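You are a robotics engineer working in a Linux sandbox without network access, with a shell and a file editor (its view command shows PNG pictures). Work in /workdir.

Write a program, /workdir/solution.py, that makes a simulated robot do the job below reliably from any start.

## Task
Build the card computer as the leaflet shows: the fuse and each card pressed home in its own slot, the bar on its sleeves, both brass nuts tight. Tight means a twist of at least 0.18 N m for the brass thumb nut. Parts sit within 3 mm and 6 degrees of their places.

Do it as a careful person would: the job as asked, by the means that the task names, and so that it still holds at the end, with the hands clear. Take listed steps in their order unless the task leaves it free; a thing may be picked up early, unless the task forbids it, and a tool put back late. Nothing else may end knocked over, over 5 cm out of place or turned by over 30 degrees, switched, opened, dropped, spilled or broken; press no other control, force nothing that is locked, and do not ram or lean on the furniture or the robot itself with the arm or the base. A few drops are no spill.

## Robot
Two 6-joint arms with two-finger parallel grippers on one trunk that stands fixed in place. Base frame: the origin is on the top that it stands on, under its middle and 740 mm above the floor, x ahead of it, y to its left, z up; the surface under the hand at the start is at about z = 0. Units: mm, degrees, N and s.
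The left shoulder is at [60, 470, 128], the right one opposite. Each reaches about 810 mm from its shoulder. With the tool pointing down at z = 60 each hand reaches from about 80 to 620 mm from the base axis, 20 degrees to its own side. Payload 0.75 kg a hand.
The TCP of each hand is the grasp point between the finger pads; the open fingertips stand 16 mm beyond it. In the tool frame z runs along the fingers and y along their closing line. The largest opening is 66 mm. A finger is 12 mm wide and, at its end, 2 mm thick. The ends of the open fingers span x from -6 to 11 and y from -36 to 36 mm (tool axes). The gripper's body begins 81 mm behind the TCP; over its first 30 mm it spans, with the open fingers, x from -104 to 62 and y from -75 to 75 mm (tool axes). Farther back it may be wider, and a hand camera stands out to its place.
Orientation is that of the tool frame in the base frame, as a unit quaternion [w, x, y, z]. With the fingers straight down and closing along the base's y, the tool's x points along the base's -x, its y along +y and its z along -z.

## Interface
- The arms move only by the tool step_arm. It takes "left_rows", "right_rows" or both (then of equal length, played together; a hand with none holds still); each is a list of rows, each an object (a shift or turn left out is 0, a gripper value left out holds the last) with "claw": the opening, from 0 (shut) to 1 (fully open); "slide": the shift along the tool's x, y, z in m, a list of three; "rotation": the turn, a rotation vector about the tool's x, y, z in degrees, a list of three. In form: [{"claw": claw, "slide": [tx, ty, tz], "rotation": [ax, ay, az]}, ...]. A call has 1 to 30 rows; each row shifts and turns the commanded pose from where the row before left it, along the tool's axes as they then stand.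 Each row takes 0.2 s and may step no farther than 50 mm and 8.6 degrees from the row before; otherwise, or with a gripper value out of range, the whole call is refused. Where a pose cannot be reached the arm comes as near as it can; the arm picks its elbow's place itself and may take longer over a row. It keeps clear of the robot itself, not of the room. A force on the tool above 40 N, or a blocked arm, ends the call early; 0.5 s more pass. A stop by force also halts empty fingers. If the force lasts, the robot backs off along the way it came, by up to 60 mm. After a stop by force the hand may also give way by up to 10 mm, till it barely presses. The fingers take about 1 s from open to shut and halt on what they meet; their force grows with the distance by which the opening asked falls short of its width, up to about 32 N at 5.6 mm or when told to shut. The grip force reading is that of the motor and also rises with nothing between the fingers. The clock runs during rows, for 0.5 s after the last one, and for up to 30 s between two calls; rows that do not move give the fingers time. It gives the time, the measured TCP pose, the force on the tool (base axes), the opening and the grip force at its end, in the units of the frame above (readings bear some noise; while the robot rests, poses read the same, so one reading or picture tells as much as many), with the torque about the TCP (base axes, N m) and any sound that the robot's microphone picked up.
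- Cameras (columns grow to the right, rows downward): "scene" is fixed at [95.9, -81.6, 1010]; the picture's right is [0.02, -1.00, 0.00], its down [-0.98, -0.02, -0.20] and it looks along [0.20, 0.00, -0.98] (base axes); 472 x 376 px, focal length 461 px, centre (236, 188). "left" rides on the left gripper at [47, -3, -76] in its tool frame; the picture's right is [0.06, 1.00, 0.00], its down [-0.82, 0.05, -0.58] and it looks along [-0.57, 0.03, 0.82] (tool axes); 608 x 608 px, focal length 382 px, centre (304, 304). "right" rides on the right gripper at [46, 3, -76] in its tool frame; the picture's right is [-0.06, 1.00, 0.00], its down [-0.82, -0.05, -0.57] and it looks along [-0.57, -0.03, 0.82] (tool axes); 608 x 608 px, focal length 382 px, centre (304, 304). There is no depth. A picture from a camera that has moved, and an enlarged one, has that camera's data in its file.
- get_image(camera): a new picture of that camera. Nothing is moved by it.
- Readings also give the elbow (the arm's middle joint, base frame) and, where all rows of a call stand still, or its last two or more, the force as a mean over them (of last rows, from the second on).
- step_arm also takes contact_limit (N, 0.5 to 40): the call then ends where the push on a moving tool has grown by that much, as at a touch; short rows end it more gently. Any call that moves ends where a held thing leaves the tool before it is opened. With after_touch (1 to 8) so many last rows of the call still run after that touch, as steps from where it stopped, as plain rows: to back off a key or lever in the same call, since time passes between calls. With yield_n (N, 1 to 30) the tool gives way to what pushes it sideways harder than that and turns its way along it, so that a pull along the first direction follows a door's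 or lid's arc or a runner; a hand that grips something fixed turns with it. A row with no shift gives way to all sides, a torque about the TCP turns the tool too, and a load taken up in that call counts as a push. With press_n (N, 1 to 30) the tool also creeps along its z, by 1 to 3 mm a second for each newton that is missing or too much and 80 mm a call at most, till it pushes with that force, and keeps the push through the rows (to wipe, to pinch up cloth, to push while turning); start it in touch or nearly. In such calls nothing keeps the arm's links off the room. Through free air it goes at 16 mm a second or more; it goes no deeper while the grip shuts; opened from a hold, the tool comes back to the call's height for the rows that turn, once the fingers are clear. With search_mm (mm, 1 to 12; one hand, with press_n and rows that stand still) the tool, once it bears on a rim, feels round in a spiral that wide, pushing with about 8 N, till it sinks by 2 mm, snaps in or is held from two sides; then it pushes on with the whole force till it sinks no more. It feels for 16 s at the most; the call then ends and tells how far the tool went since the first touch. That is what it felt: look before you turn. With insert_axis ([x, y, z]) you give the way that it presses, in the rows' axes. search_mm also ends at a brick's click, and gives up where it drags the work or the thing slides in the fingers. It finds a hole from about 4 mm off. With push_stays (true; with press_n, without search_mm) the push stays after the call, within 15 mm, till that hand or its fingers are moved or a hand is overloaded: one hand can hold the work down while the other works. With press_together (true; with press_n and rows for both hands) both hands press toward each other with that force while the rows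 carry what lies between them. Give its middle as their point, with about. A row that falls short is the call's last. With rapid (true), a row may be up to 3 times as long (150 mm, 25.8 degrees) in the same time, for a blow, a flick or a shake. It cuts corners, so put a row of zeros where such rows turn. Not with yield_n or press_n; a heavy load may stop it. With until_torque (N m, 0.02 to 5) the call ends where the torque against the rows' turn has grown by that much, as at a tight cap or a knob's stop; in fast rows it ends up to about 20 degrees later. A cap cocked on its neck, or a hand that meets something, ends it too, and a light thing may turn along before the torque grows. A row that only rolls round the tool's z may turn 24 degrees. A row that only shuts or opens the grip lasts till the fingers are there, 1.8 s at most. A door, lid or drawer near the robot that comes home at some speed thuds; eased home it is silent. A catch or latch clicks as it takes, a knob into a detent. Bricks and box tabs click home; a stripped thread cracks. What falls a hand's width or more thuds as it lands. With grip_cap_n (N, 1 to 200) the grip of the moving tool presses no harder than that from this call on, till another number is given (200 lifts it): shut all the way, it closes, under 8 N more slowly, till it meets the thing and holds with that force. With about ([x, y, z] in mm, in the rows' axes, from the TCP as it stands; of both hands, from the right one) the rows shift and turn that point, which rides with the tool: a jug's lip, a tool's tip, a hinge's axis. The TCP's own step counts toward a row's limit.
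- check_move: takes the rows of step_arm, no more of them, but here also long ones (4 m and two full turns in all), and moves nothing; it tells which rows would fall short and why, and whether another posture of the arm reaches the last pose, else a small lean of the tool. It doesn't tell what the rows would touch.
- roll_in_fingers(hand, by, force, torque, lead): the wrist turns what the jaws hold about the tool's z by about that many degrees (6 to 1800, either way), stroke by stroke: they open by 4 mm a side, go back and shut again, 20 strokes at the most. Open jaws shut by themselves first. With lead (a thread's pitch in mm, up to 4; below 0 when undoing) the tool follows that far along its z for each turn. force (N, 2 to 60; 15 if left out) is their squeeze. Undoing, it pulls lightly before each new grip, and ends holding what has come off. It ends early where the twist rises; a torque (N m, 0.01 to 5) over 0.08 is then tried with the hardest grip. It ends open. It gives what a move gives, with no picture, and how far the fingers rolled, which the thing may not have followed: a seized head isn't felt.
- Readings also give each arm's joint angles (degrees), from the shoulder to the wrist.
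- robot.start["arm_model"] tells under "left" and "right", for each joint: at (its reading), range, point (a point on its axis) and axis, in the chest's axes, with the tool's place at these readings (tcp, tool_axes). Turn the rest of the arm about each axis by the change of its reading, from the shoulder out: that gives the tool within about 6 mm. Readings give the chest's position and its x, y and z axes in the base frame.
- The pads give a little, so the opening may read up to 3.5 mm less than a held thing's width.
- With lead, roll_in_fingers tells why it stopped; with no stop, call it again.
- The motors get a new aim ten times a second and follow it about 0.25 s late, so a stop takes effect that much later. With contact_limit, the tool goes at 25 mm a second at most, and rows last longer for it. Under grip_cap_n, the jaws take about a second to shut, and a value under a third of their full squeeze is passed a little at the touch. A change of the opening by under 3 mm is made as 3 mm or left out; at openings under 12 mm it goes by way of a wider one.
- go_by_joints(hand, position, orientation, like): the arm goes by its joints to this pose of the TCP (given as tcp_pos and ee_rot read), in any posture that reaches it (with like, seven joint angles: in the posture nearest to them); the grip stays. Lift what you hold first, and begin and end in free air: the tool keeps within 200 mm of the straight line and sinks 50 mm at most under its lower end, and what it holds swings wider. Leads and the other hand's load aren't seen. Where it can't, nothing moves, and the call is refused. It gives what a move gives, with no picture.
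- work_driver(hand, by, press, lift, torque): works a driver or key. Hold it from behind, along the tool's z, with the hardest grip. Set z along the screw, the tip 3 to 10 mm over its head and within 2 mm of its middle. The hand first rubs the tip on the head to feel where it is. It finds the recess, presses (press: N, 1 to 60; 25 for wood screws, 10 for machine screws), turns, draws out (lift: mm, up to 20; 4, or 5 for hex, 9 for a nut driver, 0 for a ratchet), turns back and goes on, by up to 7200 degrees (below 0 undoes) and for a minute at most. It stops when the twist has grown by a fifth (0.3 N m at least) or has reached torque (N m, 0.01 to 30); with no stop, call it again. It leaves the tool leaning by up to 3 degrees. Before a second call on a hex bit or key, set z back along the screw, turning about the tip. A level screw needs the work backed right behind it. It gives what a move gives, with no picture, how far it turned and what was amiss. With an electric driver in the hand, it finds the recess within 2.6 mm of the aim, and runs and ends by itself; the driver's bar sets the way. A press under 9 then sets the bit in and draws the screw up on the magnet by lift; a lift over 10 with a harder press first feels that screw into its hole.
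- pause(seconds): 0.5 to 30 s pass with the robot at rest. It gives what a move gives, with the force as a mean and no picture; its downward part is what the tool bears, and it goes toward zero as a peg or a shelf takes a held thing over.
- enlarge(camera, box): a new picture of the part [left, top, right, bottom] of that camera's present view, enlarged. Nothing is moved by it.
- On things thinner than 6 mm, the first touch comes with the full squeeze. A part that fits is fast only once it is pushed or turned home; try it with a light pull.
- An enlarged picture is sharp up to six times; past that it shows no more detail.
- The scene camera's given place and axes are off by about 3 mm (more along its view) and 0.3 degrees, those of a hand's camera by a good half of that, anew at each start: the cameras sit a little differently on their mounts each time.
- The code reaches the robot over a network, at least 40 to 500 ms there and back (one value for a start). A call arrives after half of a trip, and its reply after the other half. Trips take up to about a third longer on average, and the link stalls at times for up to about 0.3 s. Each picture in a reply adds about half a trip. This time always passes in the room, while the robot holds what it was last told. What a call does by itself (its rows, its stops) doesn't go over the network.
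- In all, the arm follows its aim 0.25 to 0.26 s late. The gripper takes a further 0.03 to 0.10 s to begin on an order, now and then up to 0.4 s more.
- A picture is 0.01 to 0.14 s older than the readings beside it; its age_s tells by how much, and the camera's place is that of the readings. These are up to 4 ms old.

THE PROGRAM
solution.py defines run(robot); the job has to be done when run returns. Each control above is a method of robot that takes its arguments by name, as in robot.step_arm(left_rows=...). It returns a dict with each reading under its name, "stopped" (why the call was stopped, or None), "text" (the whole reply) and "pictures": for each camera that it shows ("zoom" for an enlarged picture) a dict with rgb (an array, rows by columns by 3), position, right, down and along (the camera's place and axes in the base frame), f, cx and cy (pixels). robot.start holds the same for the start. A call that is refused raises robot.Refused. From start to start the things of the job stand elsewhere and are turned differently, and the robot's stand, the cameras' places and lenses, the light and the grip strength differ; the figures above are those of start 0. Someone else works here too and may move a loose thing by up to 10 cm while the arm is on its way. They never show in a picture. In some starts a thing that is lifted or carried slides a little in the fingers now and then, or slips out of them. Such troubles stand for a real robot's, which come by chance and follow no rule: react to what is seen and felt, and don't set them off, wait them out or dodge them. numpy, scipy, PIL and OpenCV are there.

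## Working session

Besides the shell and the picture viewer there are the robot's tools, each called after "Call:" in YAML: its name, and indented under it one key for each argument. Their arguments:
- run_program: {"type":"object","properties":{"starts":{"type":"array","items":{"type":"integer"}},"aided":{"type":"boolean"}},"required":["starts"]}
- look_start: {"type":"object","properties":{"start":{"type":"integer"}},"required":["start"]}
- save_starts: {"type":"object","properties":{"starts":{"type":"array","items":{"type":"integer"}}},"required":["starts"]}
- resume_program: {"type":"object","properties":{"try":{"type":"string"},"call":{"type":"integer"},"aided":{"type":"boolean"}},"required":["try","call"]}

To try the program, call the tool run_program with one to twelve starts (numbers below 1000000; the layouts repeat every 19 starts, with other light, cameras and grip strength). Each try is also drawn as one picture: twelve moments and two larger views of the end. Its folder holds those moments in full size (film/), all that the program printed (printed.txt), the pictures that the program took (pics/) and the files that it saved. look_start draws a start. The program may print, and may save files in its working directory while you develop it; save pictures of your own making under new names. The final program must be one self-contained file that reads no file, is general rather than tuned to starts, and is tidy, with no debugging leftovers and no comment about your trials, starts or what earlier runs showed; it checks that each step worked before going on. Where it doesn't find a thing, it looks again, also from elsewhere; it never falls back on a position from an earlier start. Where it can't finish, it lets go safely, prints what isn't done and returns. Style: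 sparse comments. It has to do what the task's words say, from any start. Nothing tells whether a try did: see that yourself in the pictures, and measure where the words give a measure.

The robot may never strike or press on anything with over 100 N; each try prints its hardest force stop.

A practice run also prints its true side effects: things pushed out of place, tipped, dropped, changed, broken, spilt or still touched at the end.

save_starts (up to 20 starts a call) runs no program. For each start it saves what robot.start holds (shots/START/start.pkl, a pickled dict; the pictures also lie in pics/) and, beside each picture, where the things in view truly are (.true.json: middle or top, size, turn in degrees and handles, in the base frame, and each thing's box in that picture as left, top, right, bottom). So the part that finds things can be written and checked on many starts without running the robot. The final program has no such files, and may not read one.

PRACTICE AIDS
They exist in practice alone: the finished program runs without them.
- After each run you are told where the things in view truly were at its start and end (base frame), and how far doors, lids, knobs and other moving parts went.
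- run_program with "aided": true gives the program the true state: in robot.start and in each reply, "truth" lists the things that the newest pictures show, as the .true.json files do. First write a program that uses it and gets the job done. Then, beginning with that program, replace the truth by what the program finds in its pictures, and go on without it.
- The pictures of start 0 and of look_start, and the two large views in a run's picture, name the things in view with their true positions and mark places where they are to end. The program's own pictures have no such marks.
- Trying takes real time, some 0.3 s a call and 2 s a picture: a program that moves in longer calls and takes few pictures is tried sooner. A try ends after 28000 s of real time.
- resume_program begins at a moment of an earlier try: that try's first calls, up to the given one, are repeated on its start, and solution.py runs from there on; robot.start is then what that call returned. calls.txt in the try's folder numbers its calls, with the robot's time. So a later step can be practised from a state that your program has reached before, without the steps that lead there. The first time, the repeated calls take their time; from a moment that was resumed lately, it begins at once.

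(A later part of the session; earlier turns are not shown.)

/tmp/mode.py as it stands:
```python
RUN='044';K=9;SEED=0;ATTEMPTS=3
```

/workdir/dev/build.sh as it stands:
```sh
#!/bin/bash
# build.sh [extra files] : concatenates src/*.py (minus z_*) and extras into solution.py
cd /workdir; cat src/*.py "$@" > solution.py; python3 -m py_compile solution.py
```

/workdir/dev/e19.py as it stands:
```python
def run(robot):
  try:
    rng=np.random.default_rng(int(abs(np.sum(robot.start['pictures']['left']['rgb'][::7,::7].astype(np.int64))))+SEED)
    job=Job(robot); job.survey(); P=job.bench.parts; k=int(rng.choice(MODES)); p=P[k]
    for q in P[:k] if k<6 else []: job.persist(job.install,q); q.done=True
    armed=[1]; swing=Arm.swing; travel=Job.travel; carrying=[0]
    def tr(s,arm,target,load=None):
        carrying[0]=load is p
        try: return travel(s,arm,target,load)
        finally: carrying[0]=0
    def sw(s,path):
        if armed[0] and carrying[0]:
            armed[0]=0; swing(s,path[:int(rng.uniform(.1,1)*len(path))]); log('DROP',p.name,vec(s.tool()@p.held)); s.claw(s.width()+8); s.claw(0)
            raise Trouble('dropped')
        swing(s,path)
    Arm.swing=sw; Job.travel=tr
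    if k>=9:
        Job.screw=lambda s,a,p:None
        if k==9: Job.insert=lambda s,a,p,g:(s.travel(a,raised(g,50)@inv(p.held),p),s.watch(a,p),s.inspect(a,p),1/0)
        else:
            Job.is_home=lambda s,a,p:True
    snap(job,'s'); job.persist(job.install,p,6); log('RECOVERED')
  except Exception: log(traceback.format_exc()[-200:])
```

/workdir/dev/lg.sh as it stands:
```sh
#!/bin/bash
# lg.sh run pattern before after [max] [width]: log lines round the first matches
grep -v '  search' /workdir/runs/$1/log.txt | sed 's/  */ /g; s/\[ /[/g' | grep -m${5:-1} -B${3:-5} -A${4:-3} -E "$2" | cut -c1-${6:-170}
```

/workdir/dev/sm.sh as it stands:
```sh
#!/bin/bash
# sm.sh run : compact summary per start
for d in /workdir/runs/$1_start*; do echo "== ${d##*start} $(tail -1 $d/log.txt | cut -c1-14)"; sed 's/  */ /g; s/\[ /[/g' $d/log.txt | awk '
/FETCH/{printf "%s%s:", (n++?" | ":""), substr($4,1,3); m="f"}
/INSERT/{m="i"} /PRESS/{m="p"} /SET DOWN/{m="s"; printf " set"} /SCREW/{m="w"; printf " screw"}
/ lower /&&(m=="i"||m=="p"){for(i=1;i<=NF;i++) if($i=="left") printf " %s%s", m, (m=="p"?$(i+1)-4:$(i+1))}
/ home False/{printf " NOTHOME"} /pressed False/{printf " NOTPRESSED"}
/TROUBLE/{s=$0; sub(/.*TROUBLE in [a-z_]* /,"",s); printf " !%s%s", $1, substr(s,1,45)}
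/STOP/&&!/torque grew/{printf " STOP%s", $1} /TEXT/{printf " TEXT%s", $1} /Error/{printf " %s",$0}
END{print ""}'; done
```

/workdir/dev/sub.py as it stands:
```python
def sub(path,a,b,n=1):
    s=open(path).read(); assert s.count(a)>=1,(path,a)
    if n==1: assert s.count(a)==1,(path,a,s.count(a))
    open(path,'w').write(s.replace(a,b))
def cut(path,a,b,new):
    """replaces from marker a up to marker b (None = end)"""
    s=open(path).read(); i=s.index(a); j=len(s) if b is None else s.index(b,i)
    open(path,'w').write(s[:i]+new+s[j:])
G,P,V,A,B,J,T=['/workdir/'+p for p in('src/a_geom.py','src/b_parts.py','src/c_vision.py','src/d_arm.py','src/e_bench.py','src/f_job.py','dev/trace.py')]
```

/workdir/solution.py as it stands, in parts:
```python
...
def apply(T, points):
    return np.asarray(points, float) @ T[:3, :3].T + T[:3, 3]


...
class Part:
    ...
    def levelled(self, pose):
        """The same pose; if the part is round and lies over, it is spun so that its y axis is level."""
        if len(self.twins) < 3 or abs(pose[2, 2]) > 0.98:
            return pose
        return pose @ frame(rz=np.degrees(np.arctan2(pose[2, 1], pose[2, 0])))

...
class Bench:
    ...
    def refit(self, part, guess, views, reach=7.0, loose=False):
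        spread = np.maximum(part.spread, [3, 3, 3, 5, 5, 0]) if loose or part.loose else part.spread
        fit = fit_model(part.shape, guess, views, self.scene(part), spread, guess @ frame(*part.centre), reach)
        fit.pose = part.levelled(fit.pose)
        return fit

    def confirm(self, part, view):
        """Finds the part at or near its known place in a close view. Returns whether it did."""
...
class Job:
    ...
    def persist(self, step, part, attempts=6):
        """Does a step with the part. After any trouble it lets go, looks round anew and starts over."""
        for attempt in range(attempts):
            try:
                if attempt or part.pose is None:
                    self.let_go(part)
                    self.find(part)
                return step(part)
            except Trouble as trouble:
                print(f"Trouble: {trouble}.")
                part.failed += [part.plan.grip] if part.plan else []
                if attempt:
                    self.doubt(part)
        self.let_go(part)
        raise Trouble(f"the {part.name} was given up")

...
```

Call:
run_program:
  starts: [100,101,102,103,104,105,106,107,108,109,110,111]

```text
start 100: the program ran to its end; ended at 2361 s after 1265 calls; force stops 0; side effects: none; picture: runs/053_start100/film.png
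truly, at the start (base frame, mm): holding bar middle [188.0, -288.0, 18.0], turned -97.0 degrees; spacer sleeve middle [346.0, 113.0, 46.0], turned 89.0 degrees; spacer sleeve middle [345.0, 67.0, 46.0], turned 89.0 degrees; processor card middle [212.0, 14.0, 44.0], turned -88.0 degrees; memory card middle [116.0, 10.0, 44.0], turned -88.0 degrees; program card middle [276.0, 16.0, 44.0], turned -88.0 degrees; video card middle [148.0, 12.0, 44.0], turned -88.0 degrees; sound card middle [244.0, 15.0, 44.0], turned -88.0 degrees; serial card middle [180.0, 13.0, 44.0], turned -88.0 degrees; green blade fuse middle [195.0, 113.0, 4.0], turned 162.0 degrees; brass thumb nut middle [15.0, -331.0, 7.0], turned -169.0 degrees; brass thumb nut middle [84.0, -167.0, 7.0], turned -34.0 degrees; computer leaflet middle [521.0, -206.0, 133.0], turned -100.0 degrees; pink peg holder middle [345.0, 63.0, 13.0], turned -91.0 degrees; black thumb nut middle [235.0, 205.0, 79.0], turned -90.0 degrees; pink card holder middle [197.0, 13.0, 18.0], turned -88.0 degrees
truly, at the end (base frame, mm): holding bar middle [240.0, -148.0, 94.0], turned -90.0 degrees; spacer sleeve middle [128.0, -148.0, 50.0], turned 28.0 degrees; spacer sleeve middle [352.0, -147.0, 50.0], turned 43.0 degrees; processor card middle [160.0, -148.0, 52.0], turned -90.0 degrees; memory card middle [192.0, -147.0, 52.0], turned -90.0 degrees; program card middle [224.0, -147.0, 52.0], turned -90.0 degrees; video card middle [256.0, -147.0, 52.0], turned -90.0 degrees; sound card middle [288.0, -148.0, 52.0], turned -90.0 degrees; serial card middle [320.0, -147.0, 52.0], turned -90.0 degrees; green blade fuse middle [128.0, -190.0, 31.0], turned 90.0 degrees; brass thumb nut middle [352.0, -147.0, 105.0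], turned 38.0 degrees; brass thumb nut middle [128.0, -147.0, 105.0], turned 138.0 degrees; black thumb nut middle [235.0, 321.0, 79.0], turned -90.0 degrees; burnt regulator module middle [190.0, 413.0, 29.0], turned -90.0 degrees; power supply cover middle [235.0, 263.0, 53.0], turned -90.0 degrees; pink module holder middle [185.0, 416.0, 11.0], turned -90.0 degrees
Trouble: the nut slipped out.
Trouble: the nut is out of reach.
Trouble: the nut is out of reach.
The computer is built.

start 101: the program ran to its end; ended at 1697 s after 997 calls; force stops 0; side effects: none; picture: runs/053_start101/film.png
truly, at the start (base frame, mm): holding bar middle [348.0, -238.0, 18.0], turned -82.0 degrees; spacer sleeve middle [427.0, 133.0, 46.0], turned 108.0 degrees; spacer sleeve middle [441.0, 89.0, 46.0], turned 108.0 degrees; processor card middle [274.0, 55.0, 44.0], turned -88.0 degrees; memory card middle [178.0, 52.0, 44.0], turned -88.0 degrees; program card middle [338.0, 57.0, 44.0], turned -88.0 degrees; video card middle [210.0, 53.0, 44.0], turned -88.0 degrees; sound card middle [306.0, 56.0, 44.0], turned -88.0 degrees; serial card middle [242.0, 54.0, 44.0], turned -88.0 degrees; green blade fuse middle [108.0, 91.0, 4.0], turned 2.0 degrees; brass thumb nut middle [140.0, -131.0, 7.0], turned -163.0 degrees; brass thumb nut middle [224.0, -307.0, 7.0], turned 0.0 degrees; black thumb nut middle [335.0, 255.0, 79.0], turned -90.0 degrees; pink card holder middle [259.0, 54.0, 18.0], turned -88.0 degrees; pink peg holder middle [443.0, 86.0, 13.0], turned -72.0 degrees; power supply cover middle [335.0, 313.0, 53.0], turned -90.0 degrees
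truly, at the end (base frame, mm): holding bar middle [339.0, -98.0, 94.0], turned -90.0 degrees; spacer sleeve middle [228.0, -97.0, 50.0], turned 6.0 degrees; spacer sleeve middle [453.0, -97.0, 50.0], turned 153.0 degrees; processor card middle [260.0, -98.0, 52.0], turned -90.0 degrees; memory card middle [292.0, -97.0, 52.0], turned -90.0 degrees; program card middle [324.0, -98.0, 52.0], turned -90.0 degrees; video card middle [356.0, -97.0, 52.0], turned -90.0 degrees; sound card middle [388.0, -98.0, 52.0], turned -90.0 degrees; serial card middle [420.0, -97.0, 52.0], turned -90.0 degrees; green blade fuse middle [228.0, -140.0, 31.0], turned 90.0 degrees; brass thumb nut middle [228.0, -97.0, 105.0], turned 171.0 degrees; brass thumb nut middle [452.0, -97.0, 105.0], turned -25.0 degrees; burnt regulator module middle [290.0, 463.0, 29.0], turned -90.0 degrees; power supply cover middle [335.0, 313.0, 53.0], turned -90.0 degrees; pink module holder middle [285.0, 466.0, 11.0], turned -90.0 degrees; power supply chassis middle [335.0, 313.0, 42.0], turned -90.0 degrees
The computer is built.

start 102: the program ran to its end; ended at 2027 s after 1050 calls; force stops 0; side effects: none; picture: runs/053_start102/film.png
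truly, at the start (base frame, mm): holding bar middle [352.0, -353.0, 18.0], turned -97.0 degrees; spacer sleeve middle [376.0, 30.0, 46.0], turned 112.0 degrees; spacer sleeve middle [393.0, -12.0, 46.0], turned 112.0 degrees; processor card middle [231.0, -32.0, 44.0], turned -86.0 degrees; memory card middle [135.0, -39.0, 44.0], turned -86.0 degrees; program card middle [294.0, -28.0, 44.0], turned -86.0 degrees; video card middle [167.0, -37.0, 44.0], turned -86.0 degrees; sound card middle [263.0, -30.0, 44.0], turned -86.0 degrees; serial card middle [199.0, -35.0, 44.0], turned -86.0 degrees; green blade fuse middle [542.0, -29.0, 4.0], turned -160.0 degrees; brass thumb nut middle [128.0, -186.0, 7.0], turned 82.0 degrees; brass thumb nut middle [133.0, -353.0, 7.0], turned 138.0 degrees; red scrap tray middle [405.0, 382.0, 14.0], turned -90.0 degrees; black thumb nut middle [335.0, 271.0, 79.0], turned -90.0 degrees; pink bar rest middle [352.0, -353.0, 7.0], turned -97.0 degrees; power supply cover middle [335.0, 213.0, 53.0], turned -90.0 degrees
truly, at the end (base frame, mm): holding bar middle [339.0, -198.0, 94.0], turned -90.0 degrees; spacer sleeve middle [228.0, -198.0, 50.0], turned 129.0 degrees; spacer sleeve middle [452.0, -197.0, 50.0], turned 84.0 degrees; processor card middle [260.0, -198.0, 52.0], turned -90.0 degrees; memory card middle [292.0, -198.0, 52.0], turned -90.0 degrees; program card middle [324.0, -197.0, 52.0], turned -90.0 degrees; video card middle [356.0, -197.0, 52.0], turned -90.0 degrees; sound card middle [388.0, -198.0, 52.0], turned -90.0 degrees; serial card middle [420.0, -197.0, 52.0], turned -90.0 degrees; green blade fuse middle [228.0, -239.0, 30.0], turned 90.0 degrees; brass thumb nut middle [228.0, -198.0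, 105.0], turned 68.0 degrees; brass thumb nut middle [452.0, -197.0, 105.0], turned 128.0 degrees; black thumb nut middle [335.0, 271.0, 79.0], turned -90.0 degrees; pink bar rest middle [352.0, -353.0, 7.0], turned -97.0 degrees; power supply cover middle [335.0, 213.0, 53.0], turned -90.0 degrees; black thumb nut middle [335.0, 155.0, 79.0], turned -90.0 degrees
The computer is built.

start 103: the program ran to its end; ended at 1929 s after 1152 calls; force stops 0; side effects: none; picture: runs/053_start103/film.png
truly, at the start (base frame, mm): holding bar middle [263.0, -217.0, 18.0], turned -91.0 degrees; spacer sleeve middle [464.0, 154.0, 46.0], turned 96.0 degrees; spacer sleeve middle [470.0, 109.0, 46.0], turned 96.0 degrees; processor card middle [336.0, 74.0, 44.0], turned -86.0 degrees; memory card middle [240.0, 68.0, 44.0], turned -86.0 degrees; program card middle [400.0, 78.0, 44.0], turned -86.0 degrees; video card middle [272.0, 70.0, 44.0], turned -86.0 degrees; sound card middle [368.0, 76.0, 44.0], turned -86.0 degrees; serial card middle [304.0, 72.0, 44.0], turned -86.0 degrees; green blade fuse middle [110.0, -21.0, 4.0], turned 118.0 degrees; brass thumb nut middle [167.0, -321.0, 7.0], turned -83.0 degrees; brass thumb nut middle [367.0, -296.0, 7.0], turned -103.0 degrees; black thumb nut middle [335.0, 255.0, 79.0], turned -90.0 degrees; pink card holder middle [321.0, 73.0, 18.0], turned -86.0 degrees; pink bar rest middle [263.0, -217.0, 7.0], turned -91.0 degrees; power supply cover middle [335.0, 313.0, 53.0], turned -90.0 degrees
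truly, at the end (base frame, mm): holding bar middle [339.0, -97.0, 94.0], turned -90.0 degrees; spacer sleeve middle [228.0, -97.0, 50.0], turned 10.0 degrees; spacer sleeve middle [452.0, -97.0, 50.0], turned 172.0 degrees; processor card middle [260.0, -97.0, 52.0], turned -90.0 degrees; memory card middle [292.0, -98.0, 52.0], turned -90.0 degrees; program card middle [324.0, -97.0, 52.0], turned -90.0 degrees; video card middle [356.0, -98.0, 52.0], turned -90.0 degrees; sound card middle [388.0, -97.0, 52.0], turned -90.0 degrees; serial card middle [420.0, -97.0, 52.0], turned -90.0 degrees; brass thumb nut middle [228.0, -97.0, 105.0], turned -108.0 degrees; brass thumb nut middle [452.0, -97.0, 105.0], turned -137.0 degrees; power supply cover middle [335.0, 313.0, 53.0], turned -90.0 degrees; pink bar rest middle [263.0, -217.0, 7.0], turned -91.0 degrees; joystick cover middle [263.0, -702.0, 24.0], turned -93.0 degrees; pink card holder middle [321.0, 74.0, 18.0], turned -86.0 degrees
The computer is built.

start 104: the program ran to its end; ended at 1697 s after 1003 calls; force stops 0; side effects: none; picture: runs/053_start104/film.png
truly, at the start (base frame, mm): holding bar middle [325.0, -229.0, 18.0], turned -88.0 degrees; spacer sleeve middle [422.0, 175.0, 46.0], turned 92.0 degrees; spacer sleeve middle [423.0, 129.0, 46.0], turned 92.0 degrees; processor card middle [232.0, 50.0, 44.0], turned -89.0 degrees; memory card middle [136.0, 48.0, 44.0], turned -89.0 degrees; program card middle [296.0, 51.0, 44.0], turned -89.0 degrees; video card middle [168.0, 49.0, 44.0], turned -89.0 degrees; sound card middle [264.0, 50.0, 44.0], turned -89.0 degrees; serial card middle [200.0, 49.0, 44.0], turned -89.0 degrees; green blade fuse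 middle [394.0, -188.0, 5.0], turned 111.0 degrees; brass thumb nut middle [278.0, -319.0, 7.0], turned 110.0 degrees; brass thumb nut middle [80.0, -207.0, 7.0], turned 149.0 degrees; pink card holder middle [217.0, 50.0, 18.0], turned -89.0 degrees; black thumb nut middle [335.0, 255.0, 79.0], turned -90.0 degrees; pink peg holder middle [423.0, 125.0, 13.0], turned -88.0 degrees; pink bar rest middle [325.0, -229.0, 7.0], turned -88.0 degrees
truly, at the end (base frame, mm): holding bar middle [341.0, -97.0, 94.0], turned -90.0 degrees; spacer sleeve middle [228.0, -97.0, 50.0], turned -17.0 degrees; spacer sleeve middle [452.0, -97.0, 50.0], turned 152.0 degrees; processor card middle [260.0, -97.0, 52.0], turned -90.0 degrees; memory card middle [292.0, -97.0, 52.0], turned -90.0 degrees; program card middle [324.0, -98.0, 52.0], turned -90.0 degrees; video card middle [356.0, -97.0, 52.0], turned -90.0 degrees; sound card middle [388.0, -98.0, 52.0], turned -90.0 degrees; serial card middle [420.0, -98.0, 52.0], turned -90.0 degrees; green blade fuse middle [228.0, -140.0, 30.0], turned 90.0 degrees; brass thumb nut middle [452.0, -98.0, 105.0], turned 78.0 degrees; brass thumb nut middle [228.0, -98.0, 105.0], turned 114.0 degrees; burnt regulator module middle [290.0, 462.0, 29.0], turned -90.0 degrees; power supply cover middle [335.0, 313.0, 53.0], turned -90.0 degrees; black thumb nut middle [335.0, 255.0, 79.0], turned -90.0 degrees; power supply chassis middle [335.0, 313.0, 42.0], turned -90.0 degrees
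The computer is built.

start 105: the program ran to its end; ended at 1991 s after 1056 calls; force stops 0; side effects: none; picture: runs/053_start105/film.png
truly, at the start (base frame, mm): holding bar middle [329.0, -235.0, 18.0], turned -94.0 degrees; spacer sleeve middle [459.0, 109.0, 46.0], turned 89.0 degrees; spacer sleeve middle [458.0, 63.0, 46.0], turned 89.0 degrees; processor card middle [331.0, 70.0, 44.0], turned -92.0 degrees; memory card middle [235.0, 72.0, 44.0], turned -92.0 degrees; program card middle [395.0, 68.0, 44.0], turned -92.0 degrees; video card middle [267.0, 71.0, 44.0], turned -92.0 degrees; sound card middle [363.0, 69.0, 44.0], turned -92.0 degrees; serial card middle [299.0, 71.0, 44.0], turned -92.0 degrees; green blade fuse middle [225.0, -29.0, 9.0], turned 179.0 degrees; brass thumb nut middle [57.0, -169.0, 7.0], turned 167.0 degrees; brass thumb nut middle [167.0, -14.0, 7.0], turned -84.0 degrees; black thumb nut middle [335.0, 255.0, 79.0], turned -90.0 degrees; pink card holder middle [316.0, 70.0, 18.0], turned -92.0 degrees; pink bar rest middle [329.0, -235.0, 7.0], turned -94.0 degrees; power supply cover middle [335.0, 313.0, 53.0], turned -90.0 degrees
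truly, at the end (base frame, mm): holding bar middle [340.0, -98.0, 94.0], turned -90.0 degrees; spacer sleeve middle [228.0, -98.0, 50.0], turned 26.0 degrees; spacer sleeve middle [452.0, -97.0, 50.0], turned 177.0 degrees; processor card middle [260.0, -98.0, 52.0], turned -90.0 degrees; memory card middle [292.0, -97.0, 52.0], turned -90.0 degrees; program card middle [324.0, -97.0, 52.0], turned -90.0 degrees; video card middle [356.0, -97.0, 52.0], turned -90.0 degrees; sound card middle [388.0, -98.0, 52.0], turned -90.0 degrees; serial card middle [420.0, -98.0, 52.0], turned -90.0 degrees; green blade fuse middle [228.0, -140.0, 30.0], turned 90.0 degrees; brass thumb nut middle [228.0, -97.0, 105.0], turned 127.0 degrees; brass thumb nut middle [452.0, -98.0, 105.0], turned -137.0 degrees; black thumb nut middle [335.0, 371.0, 79.0], turned -90.0 degrees; power supply cover middle [335.0, 313.0, 53.0], turned -90.0 degrees; black thumb nut middle [335.0, 255.0, 79.0], turned -90.0 degrees; power supply chassis middle [335.0, 313.0, 42.0], turned -90.0 degrees
The computer is built.

start 106: the program ran to its end; ended at 1801 s after 1006 calls; force stops 0; side effects: none; picture: runs/053_start106/film.png
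truly, at the start (base frame, mm): holding bar middle [290.0, -322.0, 18.0], turned -90.0 degrees; spacer sleeve middle [356.0, 22.0, 46.0], turned 109.0 degrees; spacer sleeve middle [371.0, -21.0, 46.0], turned 109.0 degrees; processor card middle [221.0, 3.0, 44.0], turned -104.0 degrees; memory card middle [127.0, 26.0, 44.0], turned -104.0 degrees; program card middle [283.0, -12.0, 44.0], turned -104.0 degrees; video card middle [159.0, 18.0, 44.0], turned -104.0 degrees; sound card middle [252.0, -4.0, 44.0], turned -104.0 degrees; serial card middle [190.0, 11.0, 44.0], turned -104.0 degrees; green blade fuse middle [396.0, -376.0, 4.0], turned 21.0 degrees; brass thumb nut middle [101.0, -283.0, 7.0], turned -16.0 degrees; brass thumb nut middle [137.0, -189.0, 7.0], turned 24.0 degrees; burnt regulator module middle [240.0, 363.0, 29.0], turned -90.0 degrees; black thumb nut middle [285.0, 271.0, 79.0], turned -90.0 degrees; red scrap tray middle [355.0, 383.0, 14.0], turned -90.0 degrees; pink module holder middle [235.0, 366.0, 11.0], turned -90.0 degrees
truly, at the end (base frame, mm): holding bar middle [290.0, -197.0, 94.0], turned -90.0 degrees; spacer sleeve middle [178.0, -197.0, 50.0], turned 142.0 degrees; spacer sleeve middle [402.0, -197.0, 50.0], turned -111.0 degrees; processor card middle [210.0, -197.0, 52.0], turned -90.0 degrees; memory card middle [242.0, -198.0, 52.0], turned -90.0 degrees; program card middle [274.0, -197.0, 52.0], turned -90.0 degrees; video card middle [306.0, -198.0, 52.0], turned -90.0 degrees; sound card middle [338.0, -197.0, 52.0], turned -90.0 degrees; serial card middle [370.0, -198.0, 52.0], turned -90.0 degrees; green blade fuse middle [178.0, -239.0, 30.0], turned 90.0 degrees; brass thumb nut middle [178.0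, -197.0, 105.0], turned -76.0 degrees; brass thumb nut middle [402.0, -197.0, 105.0], turned -65.0 degrees; black thumb nut middle [285.0, 271.0, 79.0], turned -90.0 degrees; pink module holder middle [235.0, 366.0, 11.0], turned -90.0 degrees; power supply cover middle [285.0, 213.0, 53.0], turned -90.0 degrees; pink bar rest middle [290.0, -322.0, 7.0], turned -90.0 degrees
Trouble: the nut is not where it was.
The computer is built.

start 107: the program ran to its end; ended at 2049 s after 1088 calls; force stops 0; side effects: none; picture: runs/053_start107/film.png
truly, at the start (base frame, mm): holding bar middle [254.0, -222.0, 18.0], turned -98.0 degrees; spacer sleeve middle [456.0, 122.0, 46.0], turned 104.0 degrees; spacer sleeve middle [467.0, 77.0, 46.0], turned 104.0 degrees; processor card middle [313.0, 95.0, 44.0], turned -88.0 degrees; memory card middle [217.0, 91.0, 44.0], turned -88.0 degrees; program card middle [377.0, 97.0, 44.0], turned -88.0 degrees; video card middle [249.0, 92.0, 44.0], turned -88.0 degrees; sound card middle [345.0, 96.0, 44.0], turned -88.0 degrees; serial card middle [281.0, 93.0, 44.0], turned -88.0 degrees; green blade fuse middle [174.0, -10.0, 4.0], turned 96.0 degrees; brass thumb nut middle [262.0, -11.0, 7.0], turned 139.0 degrees; brass thumb nut middle [162.0, -306.0, 7.0], turned -153.0 degrees; black thumb nut middle [335.0, 255.0, 79.0], turned -90.0 degrees; pink card holder middle [298.0, 94.0, 18.0], turned -88.0 degrees; pink peg holder middle [468.0, 73.0, 13.0], turned -76.0 degrees; power supply cover middle [335.0, 313.0, 53.0], turned -90.0 degrees
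truly, at the end (base frame, mm): holding bar middle [340.0, -97.0, 94.0], turned -90.0 degrees; spacer sleeve middle [228.0, -98.0, 50.0], turned 42.0 degrees; spacer sleeve middle [453.0, -97.0, 50.0], turned 176.0 degrees; processor card middle [260.0, -97.0, 52.0], turned -90.0 degrees; memory card middle [292.0, -98.0, 52.0], turned -90.0 degrees; program card middle [324.0, -97.0, 52.0], turned -90.0 degrees; video card middle [356.0, -97.0, 52.0], turned -90.0 degrees; sound card middle [388.0, -98.0, 52.0], turned -90.0 degrees; serial card middle [420.0, -98.0, 52.0], turned -90.0 degrees; green blade fuse middle [228.0, -140.0, 30.0], turned 90.0 degrees; brass thumb nut middle [228.0, -97.0, 105.0], turned 84.0 degrees; brass thumb nut middle [452.0, -97.0, 105.0], turned 174.0 degrees; black thumb nut middle [335.0, 371.0, 79.0], turned -90.0 degrees; burnt regulator module middle [290.0, 463.0, 29.0], turned -90.0 degrees; power supply cover middle [335.0, 313.0, 53.0], turned -90.0 degrees; black thumb nut middle [335.0, 255.0, 79.0], turned -90.0 degrees
The computer is built.

start 108: the program ran to its end; ended at 2080 s after 1047 calls; force stops 0; side effects: none; picture: runs/053_start108/film.png
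truly, at the start (base frame, mm): holding bar middle [366.0, -252.0, 18.0], turned -73.0 degrees; spacer sleeve middle [456.0, 140.0, 46.0], turned 87.0 degrees; spacer sleeve middle [454.0, 94.0, 46.0], turned 87.0 degrees; processor card middle [318.0, 107.0, 44.0], turned -71.0 degrees; memory card middle [227.0, 76.0, 44.0], turned -71.0 degrees; program card middle [378.0, 128.0, 44.0], turned -71.0 degrees; video card middle [257.0, 87.0, 44.0], turned -71.0 degrees; sound card middle [348.0, 117.0, 44.0], turned -71.0 degrees; serial card middle [287.0, 97.0, 44.0], turned -71.0 degrees; green blade fuse middle [457.0, -27.0, 8.0], turned 166.0 degrees; brass thumb nut middle [121.0, -236.0, 7.0], turned -127.0 degrees; brass thumb nut middle [176.0, -92.0, 7.0], turned 63.0 degrees; black thumb nut middle [335.0, 255.0, 79.0], turned -90.0 degrees; pink card holder middle [304.0, 102.0, 18.0], turned -71.0 degrees; pink peg holder middle [454.0, 90.0, 13.0], turned -93.0 degrees; pink bar rest middle [366.0, -252.0, 7.0], turned -73.0 degrees
truly, at the end (base frame, mm): holding bar middle [340.0, -97.0, 94.0], turned -90.0 degrees; spacer sleeve middle [228.0, -98.0, 50.0], turned -27.0 degrees; spacer sleeve middle [452.0, -98.0, 50.0], turned 173.0 degrees; processor card middle [260.0, -97.0, 52.0], turned -90.0 degrees; memory card middle [292.0, -98.0, 52.0], turned -90.0 degrees; program card middle [324.0, -97.0, 52.0], turned -90.0 degrees; video card middle [356.0, -98.0, 52.0], turned -90.0 degrees; sound card middle [388.0, -97.0, 52.0], turned -90.0 degrees; serial card middle [420.0, -98.0, 52.0], turned -90.0 degrees; green blade fuse middle [228.0, -140.0, 30.0], turned 90.0 degrees; brass thumb nut middle [228.0, -97.0, 105.0], turned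 -168.0 degrees; brass thumb nut middle [452.0, -97.0, 105.0], turned 37.0 degrees; power supply cover middle [335.0, 313.0, 53.0], turned -90.0 degrees; pink bar rest middle [366.0, -251.0, 7.0], turned -73.0 degrees; joystick cover middle [263.0, -702.0, 24.0], turned -93.0 degrees; pink card holder middle [301.0, 105.0, 18.0], turned -70.0 degrees
The computer is built.

start 109: the program ran to its end; ended at 1798 s after 964 calls; force stops 0; side effects: none; picture: runs/053_start109/film.png
truly, at the start (base frame, mm): holding bar middle [312.0, -232.0, 18.0], turned -95.0 degrees; spacer sleeve middle [392.0, 194.0, 46.0], turned 78.0 degrees; spacer sleeve middle [383.0, 149.0, 46.0], turned 78.0 degrees; processor card middle [228.0, 58.0, 44.0], turned -79.0 degrees; memory card middle [134.0, 39.0, 44.0], turned -79.0 degrees; program card middle [291.0, 70.0, 44.0], turned -79.0 degrees; video card middle [165.0, 45.0, 44.0], turned -79.0 degrees; sound card middle [260.0, 64.0, 44.0], turned -79.0 degrees; serial card middle [197.0, 51.0, 44.0], turned -79.0 degrees; green blade fuse middle [467.0, -182.0, 4.0], turned 12.0 degrees; brass thumb nut middle [361.0, -313.0, 7.0], turned -30.0 degrees; brass thumb nut middle [334.0, -365.0, 7.0], turned 152.0 degrees; black thumb nut middle [335.0, 255.0, 79.0], turned -90.0 degrees; pink peg holder middle [382.0, 145.0, 13.0], turned -102.0 degrees; pink card holder middle [214.0, 55.0, 18.0], turned -79.0 degrees; pink bar rest middle [312.0, -232.0, 7.0], turned -95.0 degrees
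truly, at the end (base frame, mm): holding bar middle [339.0, -97.0, 94.0], turned -90.0 degrees; spacer sleeve middle [228.0, -97.0, 50.0], turned -40.0 degrees; spacer sleeve middle [452.0, -98.0, 50.0], turned 135.0 degrees; processor card middle [260.0, -97.0, 52.0], turned -90.0 degrees; memory card middle [292.0, -97.0, 52.0], turned -90.0 degrees; program card middle [324.0, -98.0, 52.0], turned -90.0 degrees; video card middle [356.0, -97.0, 52.0], turned -90.0 degrees; sound card middle [388.0, -98.0, 52.0], turned -90.0 degrees; serial card middle [420.0, -97.0, 52.0], turned -90.0 degrees; green blade fuse middle [228.0, -140.0, 30.0], turned 90.0 degrees; brass thumb nut middle [452.0, -97.0, 105.0], turned -49.0 degrees; brass thumb nut middle [228.0, -97.0, 105.0], turned 163.0 degrees; power supply cover middle [335.0, 313.0, 53.0], turned -90.0 degrees; black thumb nut middle [335.0, 255.0, 79.0], turned -90.0 degrees; pink bar rest middle [312.0, -233.0, 7.0], turned -95.0 degrees; joystick cover middle [263.0, -702.0, 24.0], turned -93.0 degrees
The computer is built.

start 110: the program ran to its end; ended at 1777 s after 1018 calls; force stops 0; side effects: none; picture: runs/053_start110/film.png
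truly, at the start (base frame, mm): holding bar middle [311.0, -240.0, 18.0], turned -107.0 degrees; spacer sleeve middle [461.0, 166.0, 46.0], turned 79.0 degrees; spacer sleeve middle [452.0, 121.0, 46.0], turned 79.0 degrees; processor card middle [255.0, 108.0, 44.0], turned -58.0 degrees; memory card middle [174.0, 57.0, 44.0], turned -58.0 degrees; program card middle [309.0, 142.0, 44.0], turned -58.0 degrees; video card middle [201.0, 74.0, 44.0], turned -58.0 degrees; sound card middle [282.0, 125.0, 44.0], turned -58.0 degrees; serial card middle [228.0, 91.0, 44.0], turned -58.0 degrees; green blade fuse middle [465.0, -171.0, 8.0], turned 37.0 degrees; brass thumb nut middle [147.0, -245.0, 7.0], turned 118.0 degrees; brass thumb nut middle [392.0, -343.0, 7.0], turned -110.0 degrees; black thumb nut middle [335.0, 255.0, 79.0], turned -90.0 degrees; pink card holder middle [242.0, 100.0, 18.0], turned -58.0 degrees; pink bar rest middle [311.0, -240.0, 7.0], turned -107.0 degrees; pink peg holder middle [452.0, 117.0, 13.0], turned -101.0 degrees
truly, at the end (base frame, mm): holding bar middle [340.0, -98.0, 94.0], turned -90.0 degrees; spacer sleeve middle [228.0, -98.0, 50.0], turned -16.0 degrees; spacer sleeve middle [452.0, -97.0, 50.0], turned 170.0 degrees; processor card middle [260.0, -98.0, 52.0], turned -90.0 degrees; memory card middle [292.0, -97.0, 52.0], turned -90.0 degrees; program card middle [324.0, -97.0, 52.0], turned -90.0 degrees; video card middle [356.0, -98.0, 52.0], turned -90.0 degrees; sound card middle [388.0, -98.0, 52.0], turned -90.0 degrees; serial card middle [420.0, -98.0, 52.0], turned -90.0 degrees; green blade fuse middle [228.0, -140.0, 30.0], turned 90.0 degrees; brass thumb nut middle [228.0, -98.0, 105.0],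 turned 74.0 degrees; brass thumb nut middle [452.0, -97.0, 105.0], turned -140.0 degrees; power supply cover middle [335.0, 313.0, 53.0], turned -90.0 degrees; black thumb nut middle [335.0, 255.0, 79.0], turned -90.0 degrees; power supply chassis middle [335.0, 313.0, 42.0], turned -90.0 degrees; pink bar rest middle [311.0, -240.0, 7.0], turned -107.0 degrees
The computer is built.

start 111: the program ran to its end; ended at 1675 s after 989 calls; force stops 0; side effects: none; picture: runs/053_start111/film.png
truly, at the start (base frame, mm): holding bar middle [336.0, -360.0, 18.0], turned -99.0 degrees; spacer sleeve middle [426.0, 53.0, 46.0], turned 100.0 degrees; spacer sleeve middle [434.0, 8.0, 46.0], turned 100.0 degrees; processor card middle [276.0, -17.0, 44.0], turned -106.0 degrees; memory card middle [184.0, 10.0, 44.0], turned -106.0 degrees; program card middle [338.0, -35.0, 44.0], turned -106.0 degrees; video card middle [215.0, 1.0, 44.0], turned -106.0 degrees; sound card middle [307.0, -26.0, 44.0], turned -106.0 degrees; serial card middle [246.0, -8.0, 44.0], turned -106.0 degrees; green blade fuse middle [452.0, -178.0, 14.0], turned -113.0 degrees; brass thumb nut middle [161.0, -171.0, 7.0], turned -91.0 degrees; brass thumb nut middle [118.0, -303.0, 7.0], turned 145.0 degrees; red scrap tray middle [405.0, 382.0, 14.0], turned -90.0 degrees; burnt regulator module middle [290.0, 362.0, 29.0], turned -90.0 degrees; black thumb nut middle [335.0, 271.0, 79.0], turned -90.0 degrees; pink bar rest middle [336.0, -360.0, 7.0], turned -99.0 degrees
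truly, at the end (base frame, mm): holding bar middle [339.0, -198.0, 94.0], turned -90.0 degrees; spacer sleeve middle [228.0, -198.0, 50.0], turned 29.0 degrees; spacer sleeve middle [451.0, -197.0, 50.0], turned 68.0 degrees; processor card middle [260.0, -198.0, 52.0], turned -90.0 degrees; memory card middle [292.0, -198.0, 52.0], turned -90.0 degrees; program card middle [324.0, -198.0, 52.0], turned -90.0 degrees; video card middle [356.0, -197.0, 52.0], turned -90.0 degrees; sound card middle [388.0, -198.0, 52.0], turned -90.0 degrees; serial card middle [420.0, -197.0, 52.0], turned -90.0 degrees; green blade fuse middle [228.0, -240.0, 30.0], turned 90.0 degrees; brass thumb nut middle [452.0, -197.0, 105.0], turned 175.0 degrees; brass thumb nut middle [228.0, -198.0, 105.0], turned 101.0 degrees; burnt regulator module middle [290.0, 362.0, 29.0], turned -90.0 degrees; black thumb nut middle [335.0, 271.0, 79.0], turned -90.0 degrees; pink module holder middle [285.0, 365.0, 11.0], turned -90.0 degrees; pink bar rest middle [336.0, -360.0, 7.0], turned -99.0 degrees
The computer is built.
```

```bash
cd /workdir; cp -r src keep/src_053; dev/sm.sh 053 | sed 's/ p-\?0\(\.[0-9]\)\?//g; s/i-\?0\.[0-9]/ok/g' | cut -c1-420; ls runs/053_start103/film; python3 -c "
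import cv2,glob
a=cv2.imread('runs/053_start103/film.png'); print(a.shape); h=a.shape[0]; cv2.imwrite('/tmp/m.jpg',a[int(h*.55):])"
```

```text
== 100 [1265 2361s] E
vid: ok | sou: ok | ser: ok | pro: ok | mem: i26.6 ok | pro: ok | fus: set | fus: ok p-1 | sle: ok | sle: ok | bar: ok | nut: STOP[867 ![867the nut slipped out | nut: set | nut: i5.3 screw | nut: ![1042the nut is out of reach | nut: ![1084the nut is out of reach | nut: set | nut: i5.3 screw
== 101 [997 1697s] EN
vid: ok | sou: ok | ser: ok | pro: ok | mem: ok | pro: ok | fus: set | fus: ok | sle: ok | sle: ok | bar: ok | nut: i5.6 screw | nut: i5.3 screw
== 102 [1050 2027s] E
vid: ok | sou: ok | ser: ok | pro: ok | mem: i-1.3 | pro: ok | fus: set | fus: ok | sle: ok | sle: ok | bar: i5.5 ok | nut: set | nut: i4.2 screw | nut: i4.0 screw
== 103 [1152 1930s] E
vid: ok | sou: ok | ser: i4.9 p5.2 NOTPRESSED p4.8 NOTPRESSED | ser: ok | pro: ok | mem: ok | pro: ok | fus: ok | sle: ok | sle: ok | bar: i6.3 ok | nut: i5.4 screw | nut: i5.4 screw
== 104 [1003 1697s] E
vid: ok | sou: ok | ser: ok | pro: ok | mem: ok | pro: ok | fus: set | fus: ok | sle: i100.4 ok | sle: ok | bar: ok | nut: i5.4 screw | nut: i4.9 screw
== 105 [1056 1991s] E
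fus: set | vid: ok | sou: ok | ser: ok | pro: ok | mem: ok | pro: i23.3 ok | fus: ok p-1 | sle: ok | sle: ok | bar: ok | nut: i5.1 screw | nut: i4.6 screw
== 106 [1006 1801s] E
vid: ok | sou: ok | ser: ok | pro: ok | mem: ok | pro: ok | fus: ok | sle: ok | sle: ok | bar: ok | nut: ![731the nut is not where it was | nut: set | nut: i5.0 screw | nut: i4.7 screw
== 107 [1088 2049s] E
nut: set | vid: ok | sou: ok | ser: ok | pro: ok | mem: ok | pro: ok | fus: set | fus: ok p-1 | sle: ok | sle: ok | bar: ok | nut: i5.6 screw | nut: i5.2 screw
== 108 [1047 2080s] E
fus: set | vid: ok | sou: ok | ser: ok | pro: ok | mem: ok | pro: ok | fus: ok | sle: ok | sle: ok | bar: ok | nut: set | nut: i4.9 screw | nut: i5.3 screw
== 109 [964 1798s] EN
vid: ok | sou: ok | ser: ok | pro: ok | mem: ok | pro: ok | fus: ok | sle: ok | sle: ok | bar: ok | nut: i5.1 screw | nut: i5.1 screw
== 110 [1018 1777s] E
fus: set | vid: ok | sou: ok | ser: ok | pro: ok | mem: ok | pro: ok | fus: ok | sle: ok | sle: ok | bar: ok | nut: i5.3 screw | nut: i4.4 screw
== 111 [989 1675s] EN
fus: set | vid: ok | sou: ok | ser: ok | pro: ok | mem: ok | pro: ok | fus: ok | sle: ok | sle: ok | bar: ok | nut: i5.3 screw | nut: i5.4 screw
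00_0s.png
01_53s.png
02_105s.png
03_194s.png
04_301s.png
05_461s.png
06_668s.png
07_830s.png
08_1026s.png
09_1333s.png
10_1642s.png
11_1929s.png
(1000, 1280, 3)
```

View /tmp/m.jpg

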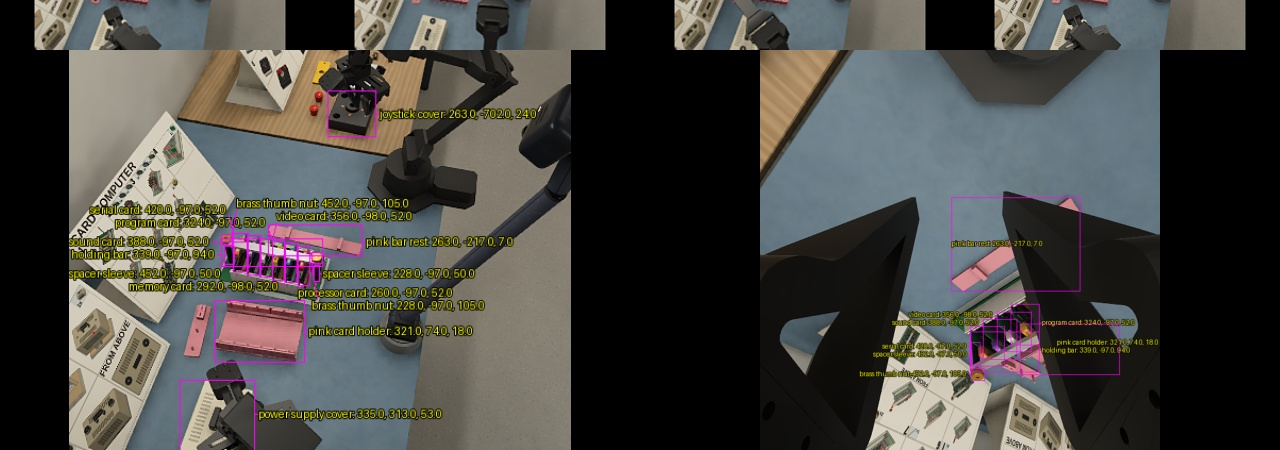

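```bash
cd /workdir; f=$(ls runs/053_start103/f*.jpg | tail -1); cp $f /tmp/m.jpg; dev/lg.sh 053_start103 'INSERT serial' 0 12 1 200; echo; grep -v '  search' runs/053_start100/log.txt | sed 's/  */ /g; s/\[ /[/g' | awk '/FETCH nut/{p=1} p' | grep -E 'TROUBLE|SET DOWN|hunt|found|plan|STOP.*held' | cut -c1-170
```

```text
[221 372s] INSERT serial card
[224 384s] watch True [-24. 182. 199.7]
[227 384s] inspect f005 0.89 250 2 held moved [0.2 -0.1 -0.8 0.4 -0.1 0.1] at [80.6 -2. 71.4 -0.4 0.1 -0.2]
[230 391s] settle True 3 [-0.2 -0.1 -1.4 -0.2 0.2 -0.1]
[233 391s] inspect f006 0.89 244 2 held moved [0.2 0.1 0.1 -0.1 0.1 -0. ] at [80.2 -0.3 56.6 0. -0.1 0.2]
[249 412s] lower 16 [-0.6 2. -5. -0.1 -0.1 0.3] left 4.9 F 119/-0 118/1 117/12 116/10 116/9 108/2 100/4 96/6 95/7 95/12 95/15 95/18 94/25 94/4 [0.1 -2.5]
[255 421s] lift 5 [-0.9 0.8 32.6 -0.9 0.4 0.1]
[255 421s] PRESS serial card
[257 424s] travel miss [-0.9 1.4 -9.1]
[259 426s] claw 0 0.00 21.00
[264 437s] settle True 5 [0.8 -0.2 0.7 0.3 -0.2 0. ]
[273 448s] lower 9 [-1. 0.9 -9.6 0. 0.2 0. ] left 9.2 F 117/3 112/-0 111/15 111/16 111/16 111/16 111/21 111/26 111/3 [1.8 1.1]
[277 454s] lift 4 [-0.4 -0.1 31.3 -0.2 0.2 0. ]

[846 1407s] plan nut 1.74 right False pick [106.5 17.6 119.6 -36. 69.6 -33.9] lean 37 put [33.8 15.1 124.1 -9.4 79.3 -2.9] lean 37 [-0.1 -234.9 0. -0. -0. -120. ]
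[867 1451s] STOP stopped in row 4 (right hand): the held thing left the tool; the commanded pose is now the measured one
[867 1451s] TROUBLE in fetch the nut slipped out
[902 1516s] hunt nut 13s new (array([-158., -22., 6.]), 9)
[902 1516s] hunt nut 11s new (array([-226., -183., 8.]), 6)
[902 1516s] found nut[-158 -22 6] nut[-226 -183 8]
[902 1516s] plan nut 8.98 right False pick [114.5 4.7 138.5 -7.6 71.9 -9.8] lean 34 put [-6. 12.5 128.4 37.4 63.3 46.9] lean 37 [89.9 -235.2 0. 0. 0. -75. ]
[921 1576s] SET DOWN nut [89.9 -235.2 0. 0. 0. -75. ]
[936 1610s] plan nut 0.50 right True pick [18.5 2.6 130.9 -2. 48.5 67.8] lean 0 put [48.1 18.3 86.4 -2.1 77.1 7.4] lean 0 
[1032 1802s] plan nut 2.41 right True pick [89.6 1.4 133.6 -11.8 40.6 55.6] lean 9 put [77.8 -1. 112.7 -2. 70.1 7.1] lean 0 
[1037 1817s] plan nut 3.83 right False pick [98.3 3.7 132.2 -27.9 46.8 -59.1] lean 18 put [4.2 -0.5 138.5 28.5 41.6 90.1] lean 20 [89.9 -235.3 0. 0. 0. -15. ]
[1042 1830s] plan nut None
[1042 1830s] plan nut None
[1042 1830s] TROUBLE in fetch the nut is out of reach
[1079 1926s] hunt nut 12s kept (array([-158., -24., 8.]), 0)
[1079 1926s] found nut[-158 -24 8]
[1079 1926s] plan nut 2.04 right False pick [103.8 21.2 113.8 -29.5 76.2 -27.3] lean 37 put [-7.8 8.2 135.5 45.3 55.8 51.7] lean 37 [89.9 -235.3 0. 0. 0. 120. ]
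[1084 1957s] plan nut None
[1084 1957s] plan nut None
[1084 1957s] TROUBLE in fetch the nut is out of reach
[1120 2053s] hunt nut 14s kept (array([-158., -23., 8.]), 3)
[1120 2053s] found nut[-158 -23 8]
[1120 2053s] plan nut 8.47 right True pick [87. 3.6 129.7 -5.4 46.9 63.6] lean 3 put [77.8 -1. 112.7 -2. 70.1 7.1] lean 0 
[1124 2079s] plan nut 2.13 right False pick [96. 4.7 129.8 -24.2 49.7 115.8] lean 16 put [5.5 -0.6 138. 28.1 41.6 -88.1] lean 20 [89.9 -235.3 0. 0. 0. 75. ]
[1143 2108s] SET DOWN nut [89.9 -235.3 0. 0. 0. 75. ]
[1159 2142s] plan nut 0.50 right True pick [18.4 2.6 130.9 -2. 48.5 67.7] lean 0 put [77.8 -1. 112.7 -2.1 70.1 7.2] lean 0 
```

View /tmp/m.jpg

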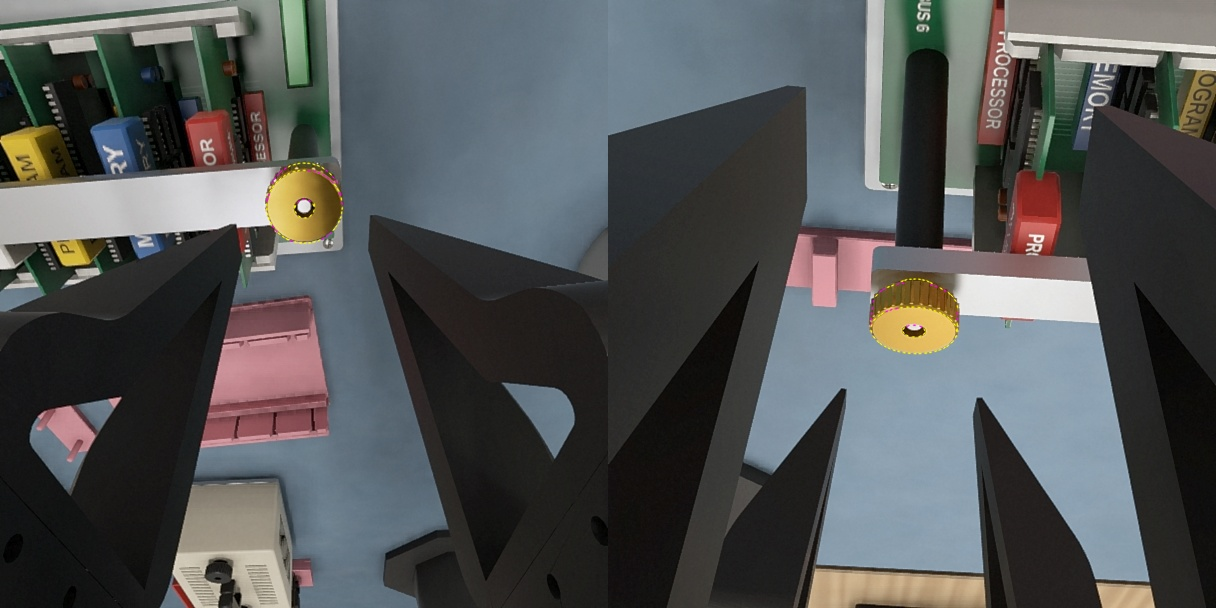

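```bash
cd /workdir; grep -v '  search' runs/053_start100/log.txt | sed 's/  */ /g; s/\[ /[/g' | awk '/^\[1032 /{p=1} /^\[1143 /{p=0} p' | grep -vE 'SURVEY|LET GO|found' | cut -c1-170; echo;  grep -v '  search' runs/053_start103/log.txt | sed 's/  */ /g; s/\[ /[/g' | awk '/^\[277 /{p=1} /FETCH proc/{p=0} p' | grep -E 'lower|confirm|inspect' | cut -c1-200
```

```text
[1032 1802s] fit f031 0.91 157 2 at [112.1 0.1 98.3 0.3 -0.1 15. ]
[1032 1802s] home True
[1032 1802s] SNAP i11
[1032 1802s] FETCH nut
[1032 1802s] plan nut 2.41 right True pick [89.6 1.4 133.6 -11.8 40.6 55.6] lean 9 put [77.8 -1. 112.7 -2. 70.1 7.1] lean 0 
[1037 1817s] confirm True 0.95 moved [-0.8 -1.6 1.8 -2.3 8.8 0.7] at [-157.7 -23. -0.7 1.3 5.2 -88.9]
[1037 1817s] plan nut 3.83 right False pick [98.3 3.7 132.2 -27.9 46.8 -59.1] lean 18 put [4.2 -0.5 138.5 28.5 41.6 90.1] lean 20 [89.9 -235.3 0. 0. 0. -15. ]
[1042 1830s] confirm True 1.00 moved [0.5 -1.3 18.6 -3.2 178.9 11.2] at [-157.2 -24.4 17.9 -127.8 125.5 5.2]
[1042 1830s] plan nut None
[1042 1830s] plan nut None
[1042 1830s] TROUBLE in fetch the nut is out of reach
[1047 1861s] lift 4 [-0.1 0.1 29.8 -0.5 0.9 -0.4]
[1050 1871s] travel miss [-10.8 2.8 2.8]
[1079 1926s] hunt nut 12s kept (array([-158., -24., 8.]), 0)
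[1079 1926s] FETCH nut
[1079 1926s] plan nut 2.04 right False pick [103.8 21.2 113.8 -29.5 76.2 -27.3] lean 37 put [-7.8 8.2 135.5 45.3 55.8 51.7] lean 37 [89.9 -235.3 0. 0. 0. 120. ]
[1084 1957s] confirm True 0.95 moved [-1. 0.1 19.7 179.1 0. 6.9] at [-158.6 -23.6 18.7 178.9 0. 6.3]
[1084 1957s] plan nut None
[1084 1957s] plan nut None
[1084 1957s] TROUBLE in fetch the nut is out of reach
[1089 1991s] lift 4 [0.2 0.3 31. -0.3 0.2 0.2]
[1092 2003s] travel miss [-12. 2.7 2.3]
[1120 2053s] hunt nut 14s kept (array([-158., -23., 8.]), 3)
[1120 2053s] FETCH nut
[1120 2053s] plan nut 8.47 right True pick [87. 3.6 129.7 -5.4 46.9 63.6] lean 3 put [77.8 -1. 112.7 -2. 70.1 7.1] lean 0 
[1124 2079s] confirm True 0.95 moved [-0.6 -0.3 0.1 -0.2 6.2 0.2] at [-157.9 -23.3 -0.9 1.3 3.7 0.1]
[1124 2079s] plan nut 2.13 right False pick [96. 4.7 129.8 -24.2 49.7 115.8] lean 16 put [5.5 -0.6 138. 28.1 41.6 -88.1] lean 20 [89.9 -235.3 0. 0. 0. 75. ]
[1127 2085s] confirm True 0.87 moved [-0.7 0.2 2.1 2.8 -1.6 -0.2] at [-158.6 -23.1 1.2 4.1 2.1 -0. ]
[1129 2090s] settle True 2 [-0.5 -0.6 0. 0.1 -0.1 0.1]
[1130 2090s] confirm True 0.89 moved [-0.4 -0. 0.2 -0.4 0.6 0.1] at [-159. -23.2 1.4 3.7 2.7 -0. ]
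[1138 2101s] lower 7 [0.3 -1.2 0.1 -0. 0.1 -0. ] left -0.1 F 42/2 37/3 31/3 25/3 23/1 23/2 22/4 [-0.2 0.3]
[1139 2103s] claw 0 24.00 24.60

[293 476s] lower 11 [0.3 0.7 -9.2 -0.1 -0.1 0. ] left 8.8 F 116/2 113/2 111/15 111/11 111/14 111/23 111/23 111/21 110/24 110/34 111/8 [1.6 2.8]
[304 502s] confirm True 0.64 moved [0.9 -1.2 -0.2 0.1 -0.3 0. ] at [80.9 -1.2 18.4 0.1 -0.3 0. ]
[307 507s] confirm True 0.63 moved [-0.1 -0.2 1.4 0. 0.1 -0.1] at [80.7 -1.4 19.7 0.1 -0.2 -0.1]
[314 516s] lower 6 [-0.7 1.3 0.1 0.3 -0.1 0.2] left -0.1 F 119/3 114/2 108/2 103/2 97/2 94/2 [-0.7 0.4]
[327 533s] inspect f007 0.90 275 2 held moved [-0.3 0.1 0.6 0.1 2. 0.1] at [81.5 1.1 69.3 1.4 0.8 -0.3]
[331 536s] inspect f008 0.86 272 2 held moved [0. 0. -0. 0.2 -0.1 0.1] at [79.4 -0.2 55.1 -0.1 0.4 0.1]
[344 554s] lower 13 [0.2 0.2 -0.4 -0.2 -0.1 0.2] left 0.2 F 126/1 123/2 118/2 116/2 112/3 105/2 98/2 95/14 95/9 95/14 93/14 89/20 89/7 [3. 2.5]
[368 594s] lower 11 [-1.4 -0.5 -3.8 0.2 -0. -0.1] left 3.5 F 118/2 113/3 106/8 106/15 106/16 106/13 106/17 106/23 106/22 105/32 105/10 [0.8 2.5]
```

```bash
cd /workdir/dev; cat > /tmp/ed5.py <<'EOF'
from sub import *
sub(B,'''        spread = np.maximum(part.spread, [3, 3, 3, 5, 5, 0]) if loose or part.loose else part.spread
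''','''        loose |= part.loose
        spread = np.maximum(part.spread, [3, 3, 3, 5, 5, 0]) if loose else part.spread
''')
sub(B,'''        fit.pose = part.levelled(fit.pose)
''','''        fit.pose = part.levelled(fit.pose)
        if loose:       # it is likelier to lie on the bench than a little over or under it
            fit.support -= 1.2 * min(abs(apply(fit.pose, part.shape.points)[:, 2].min()), 6)
''')
sub(J,'''    except Trouble as trouble:
        print(f"Stopped: {trouble}.")
''','''    except Exception as reason:
        print(f"Stopped: {reason}.")
''')
EOF
PYTHONPATH=. python3 /tmp/ed5.py; cd ..; tail -1 runs/046_start2/solution.py; tail -1 runs/046_start2/solution.py > /tmp/mode.py; dev/build.sh dev/trace.py dev/e19.py /tmp/mode.py
```

```text
MODES=[0,1,2,3];SEED=0
```

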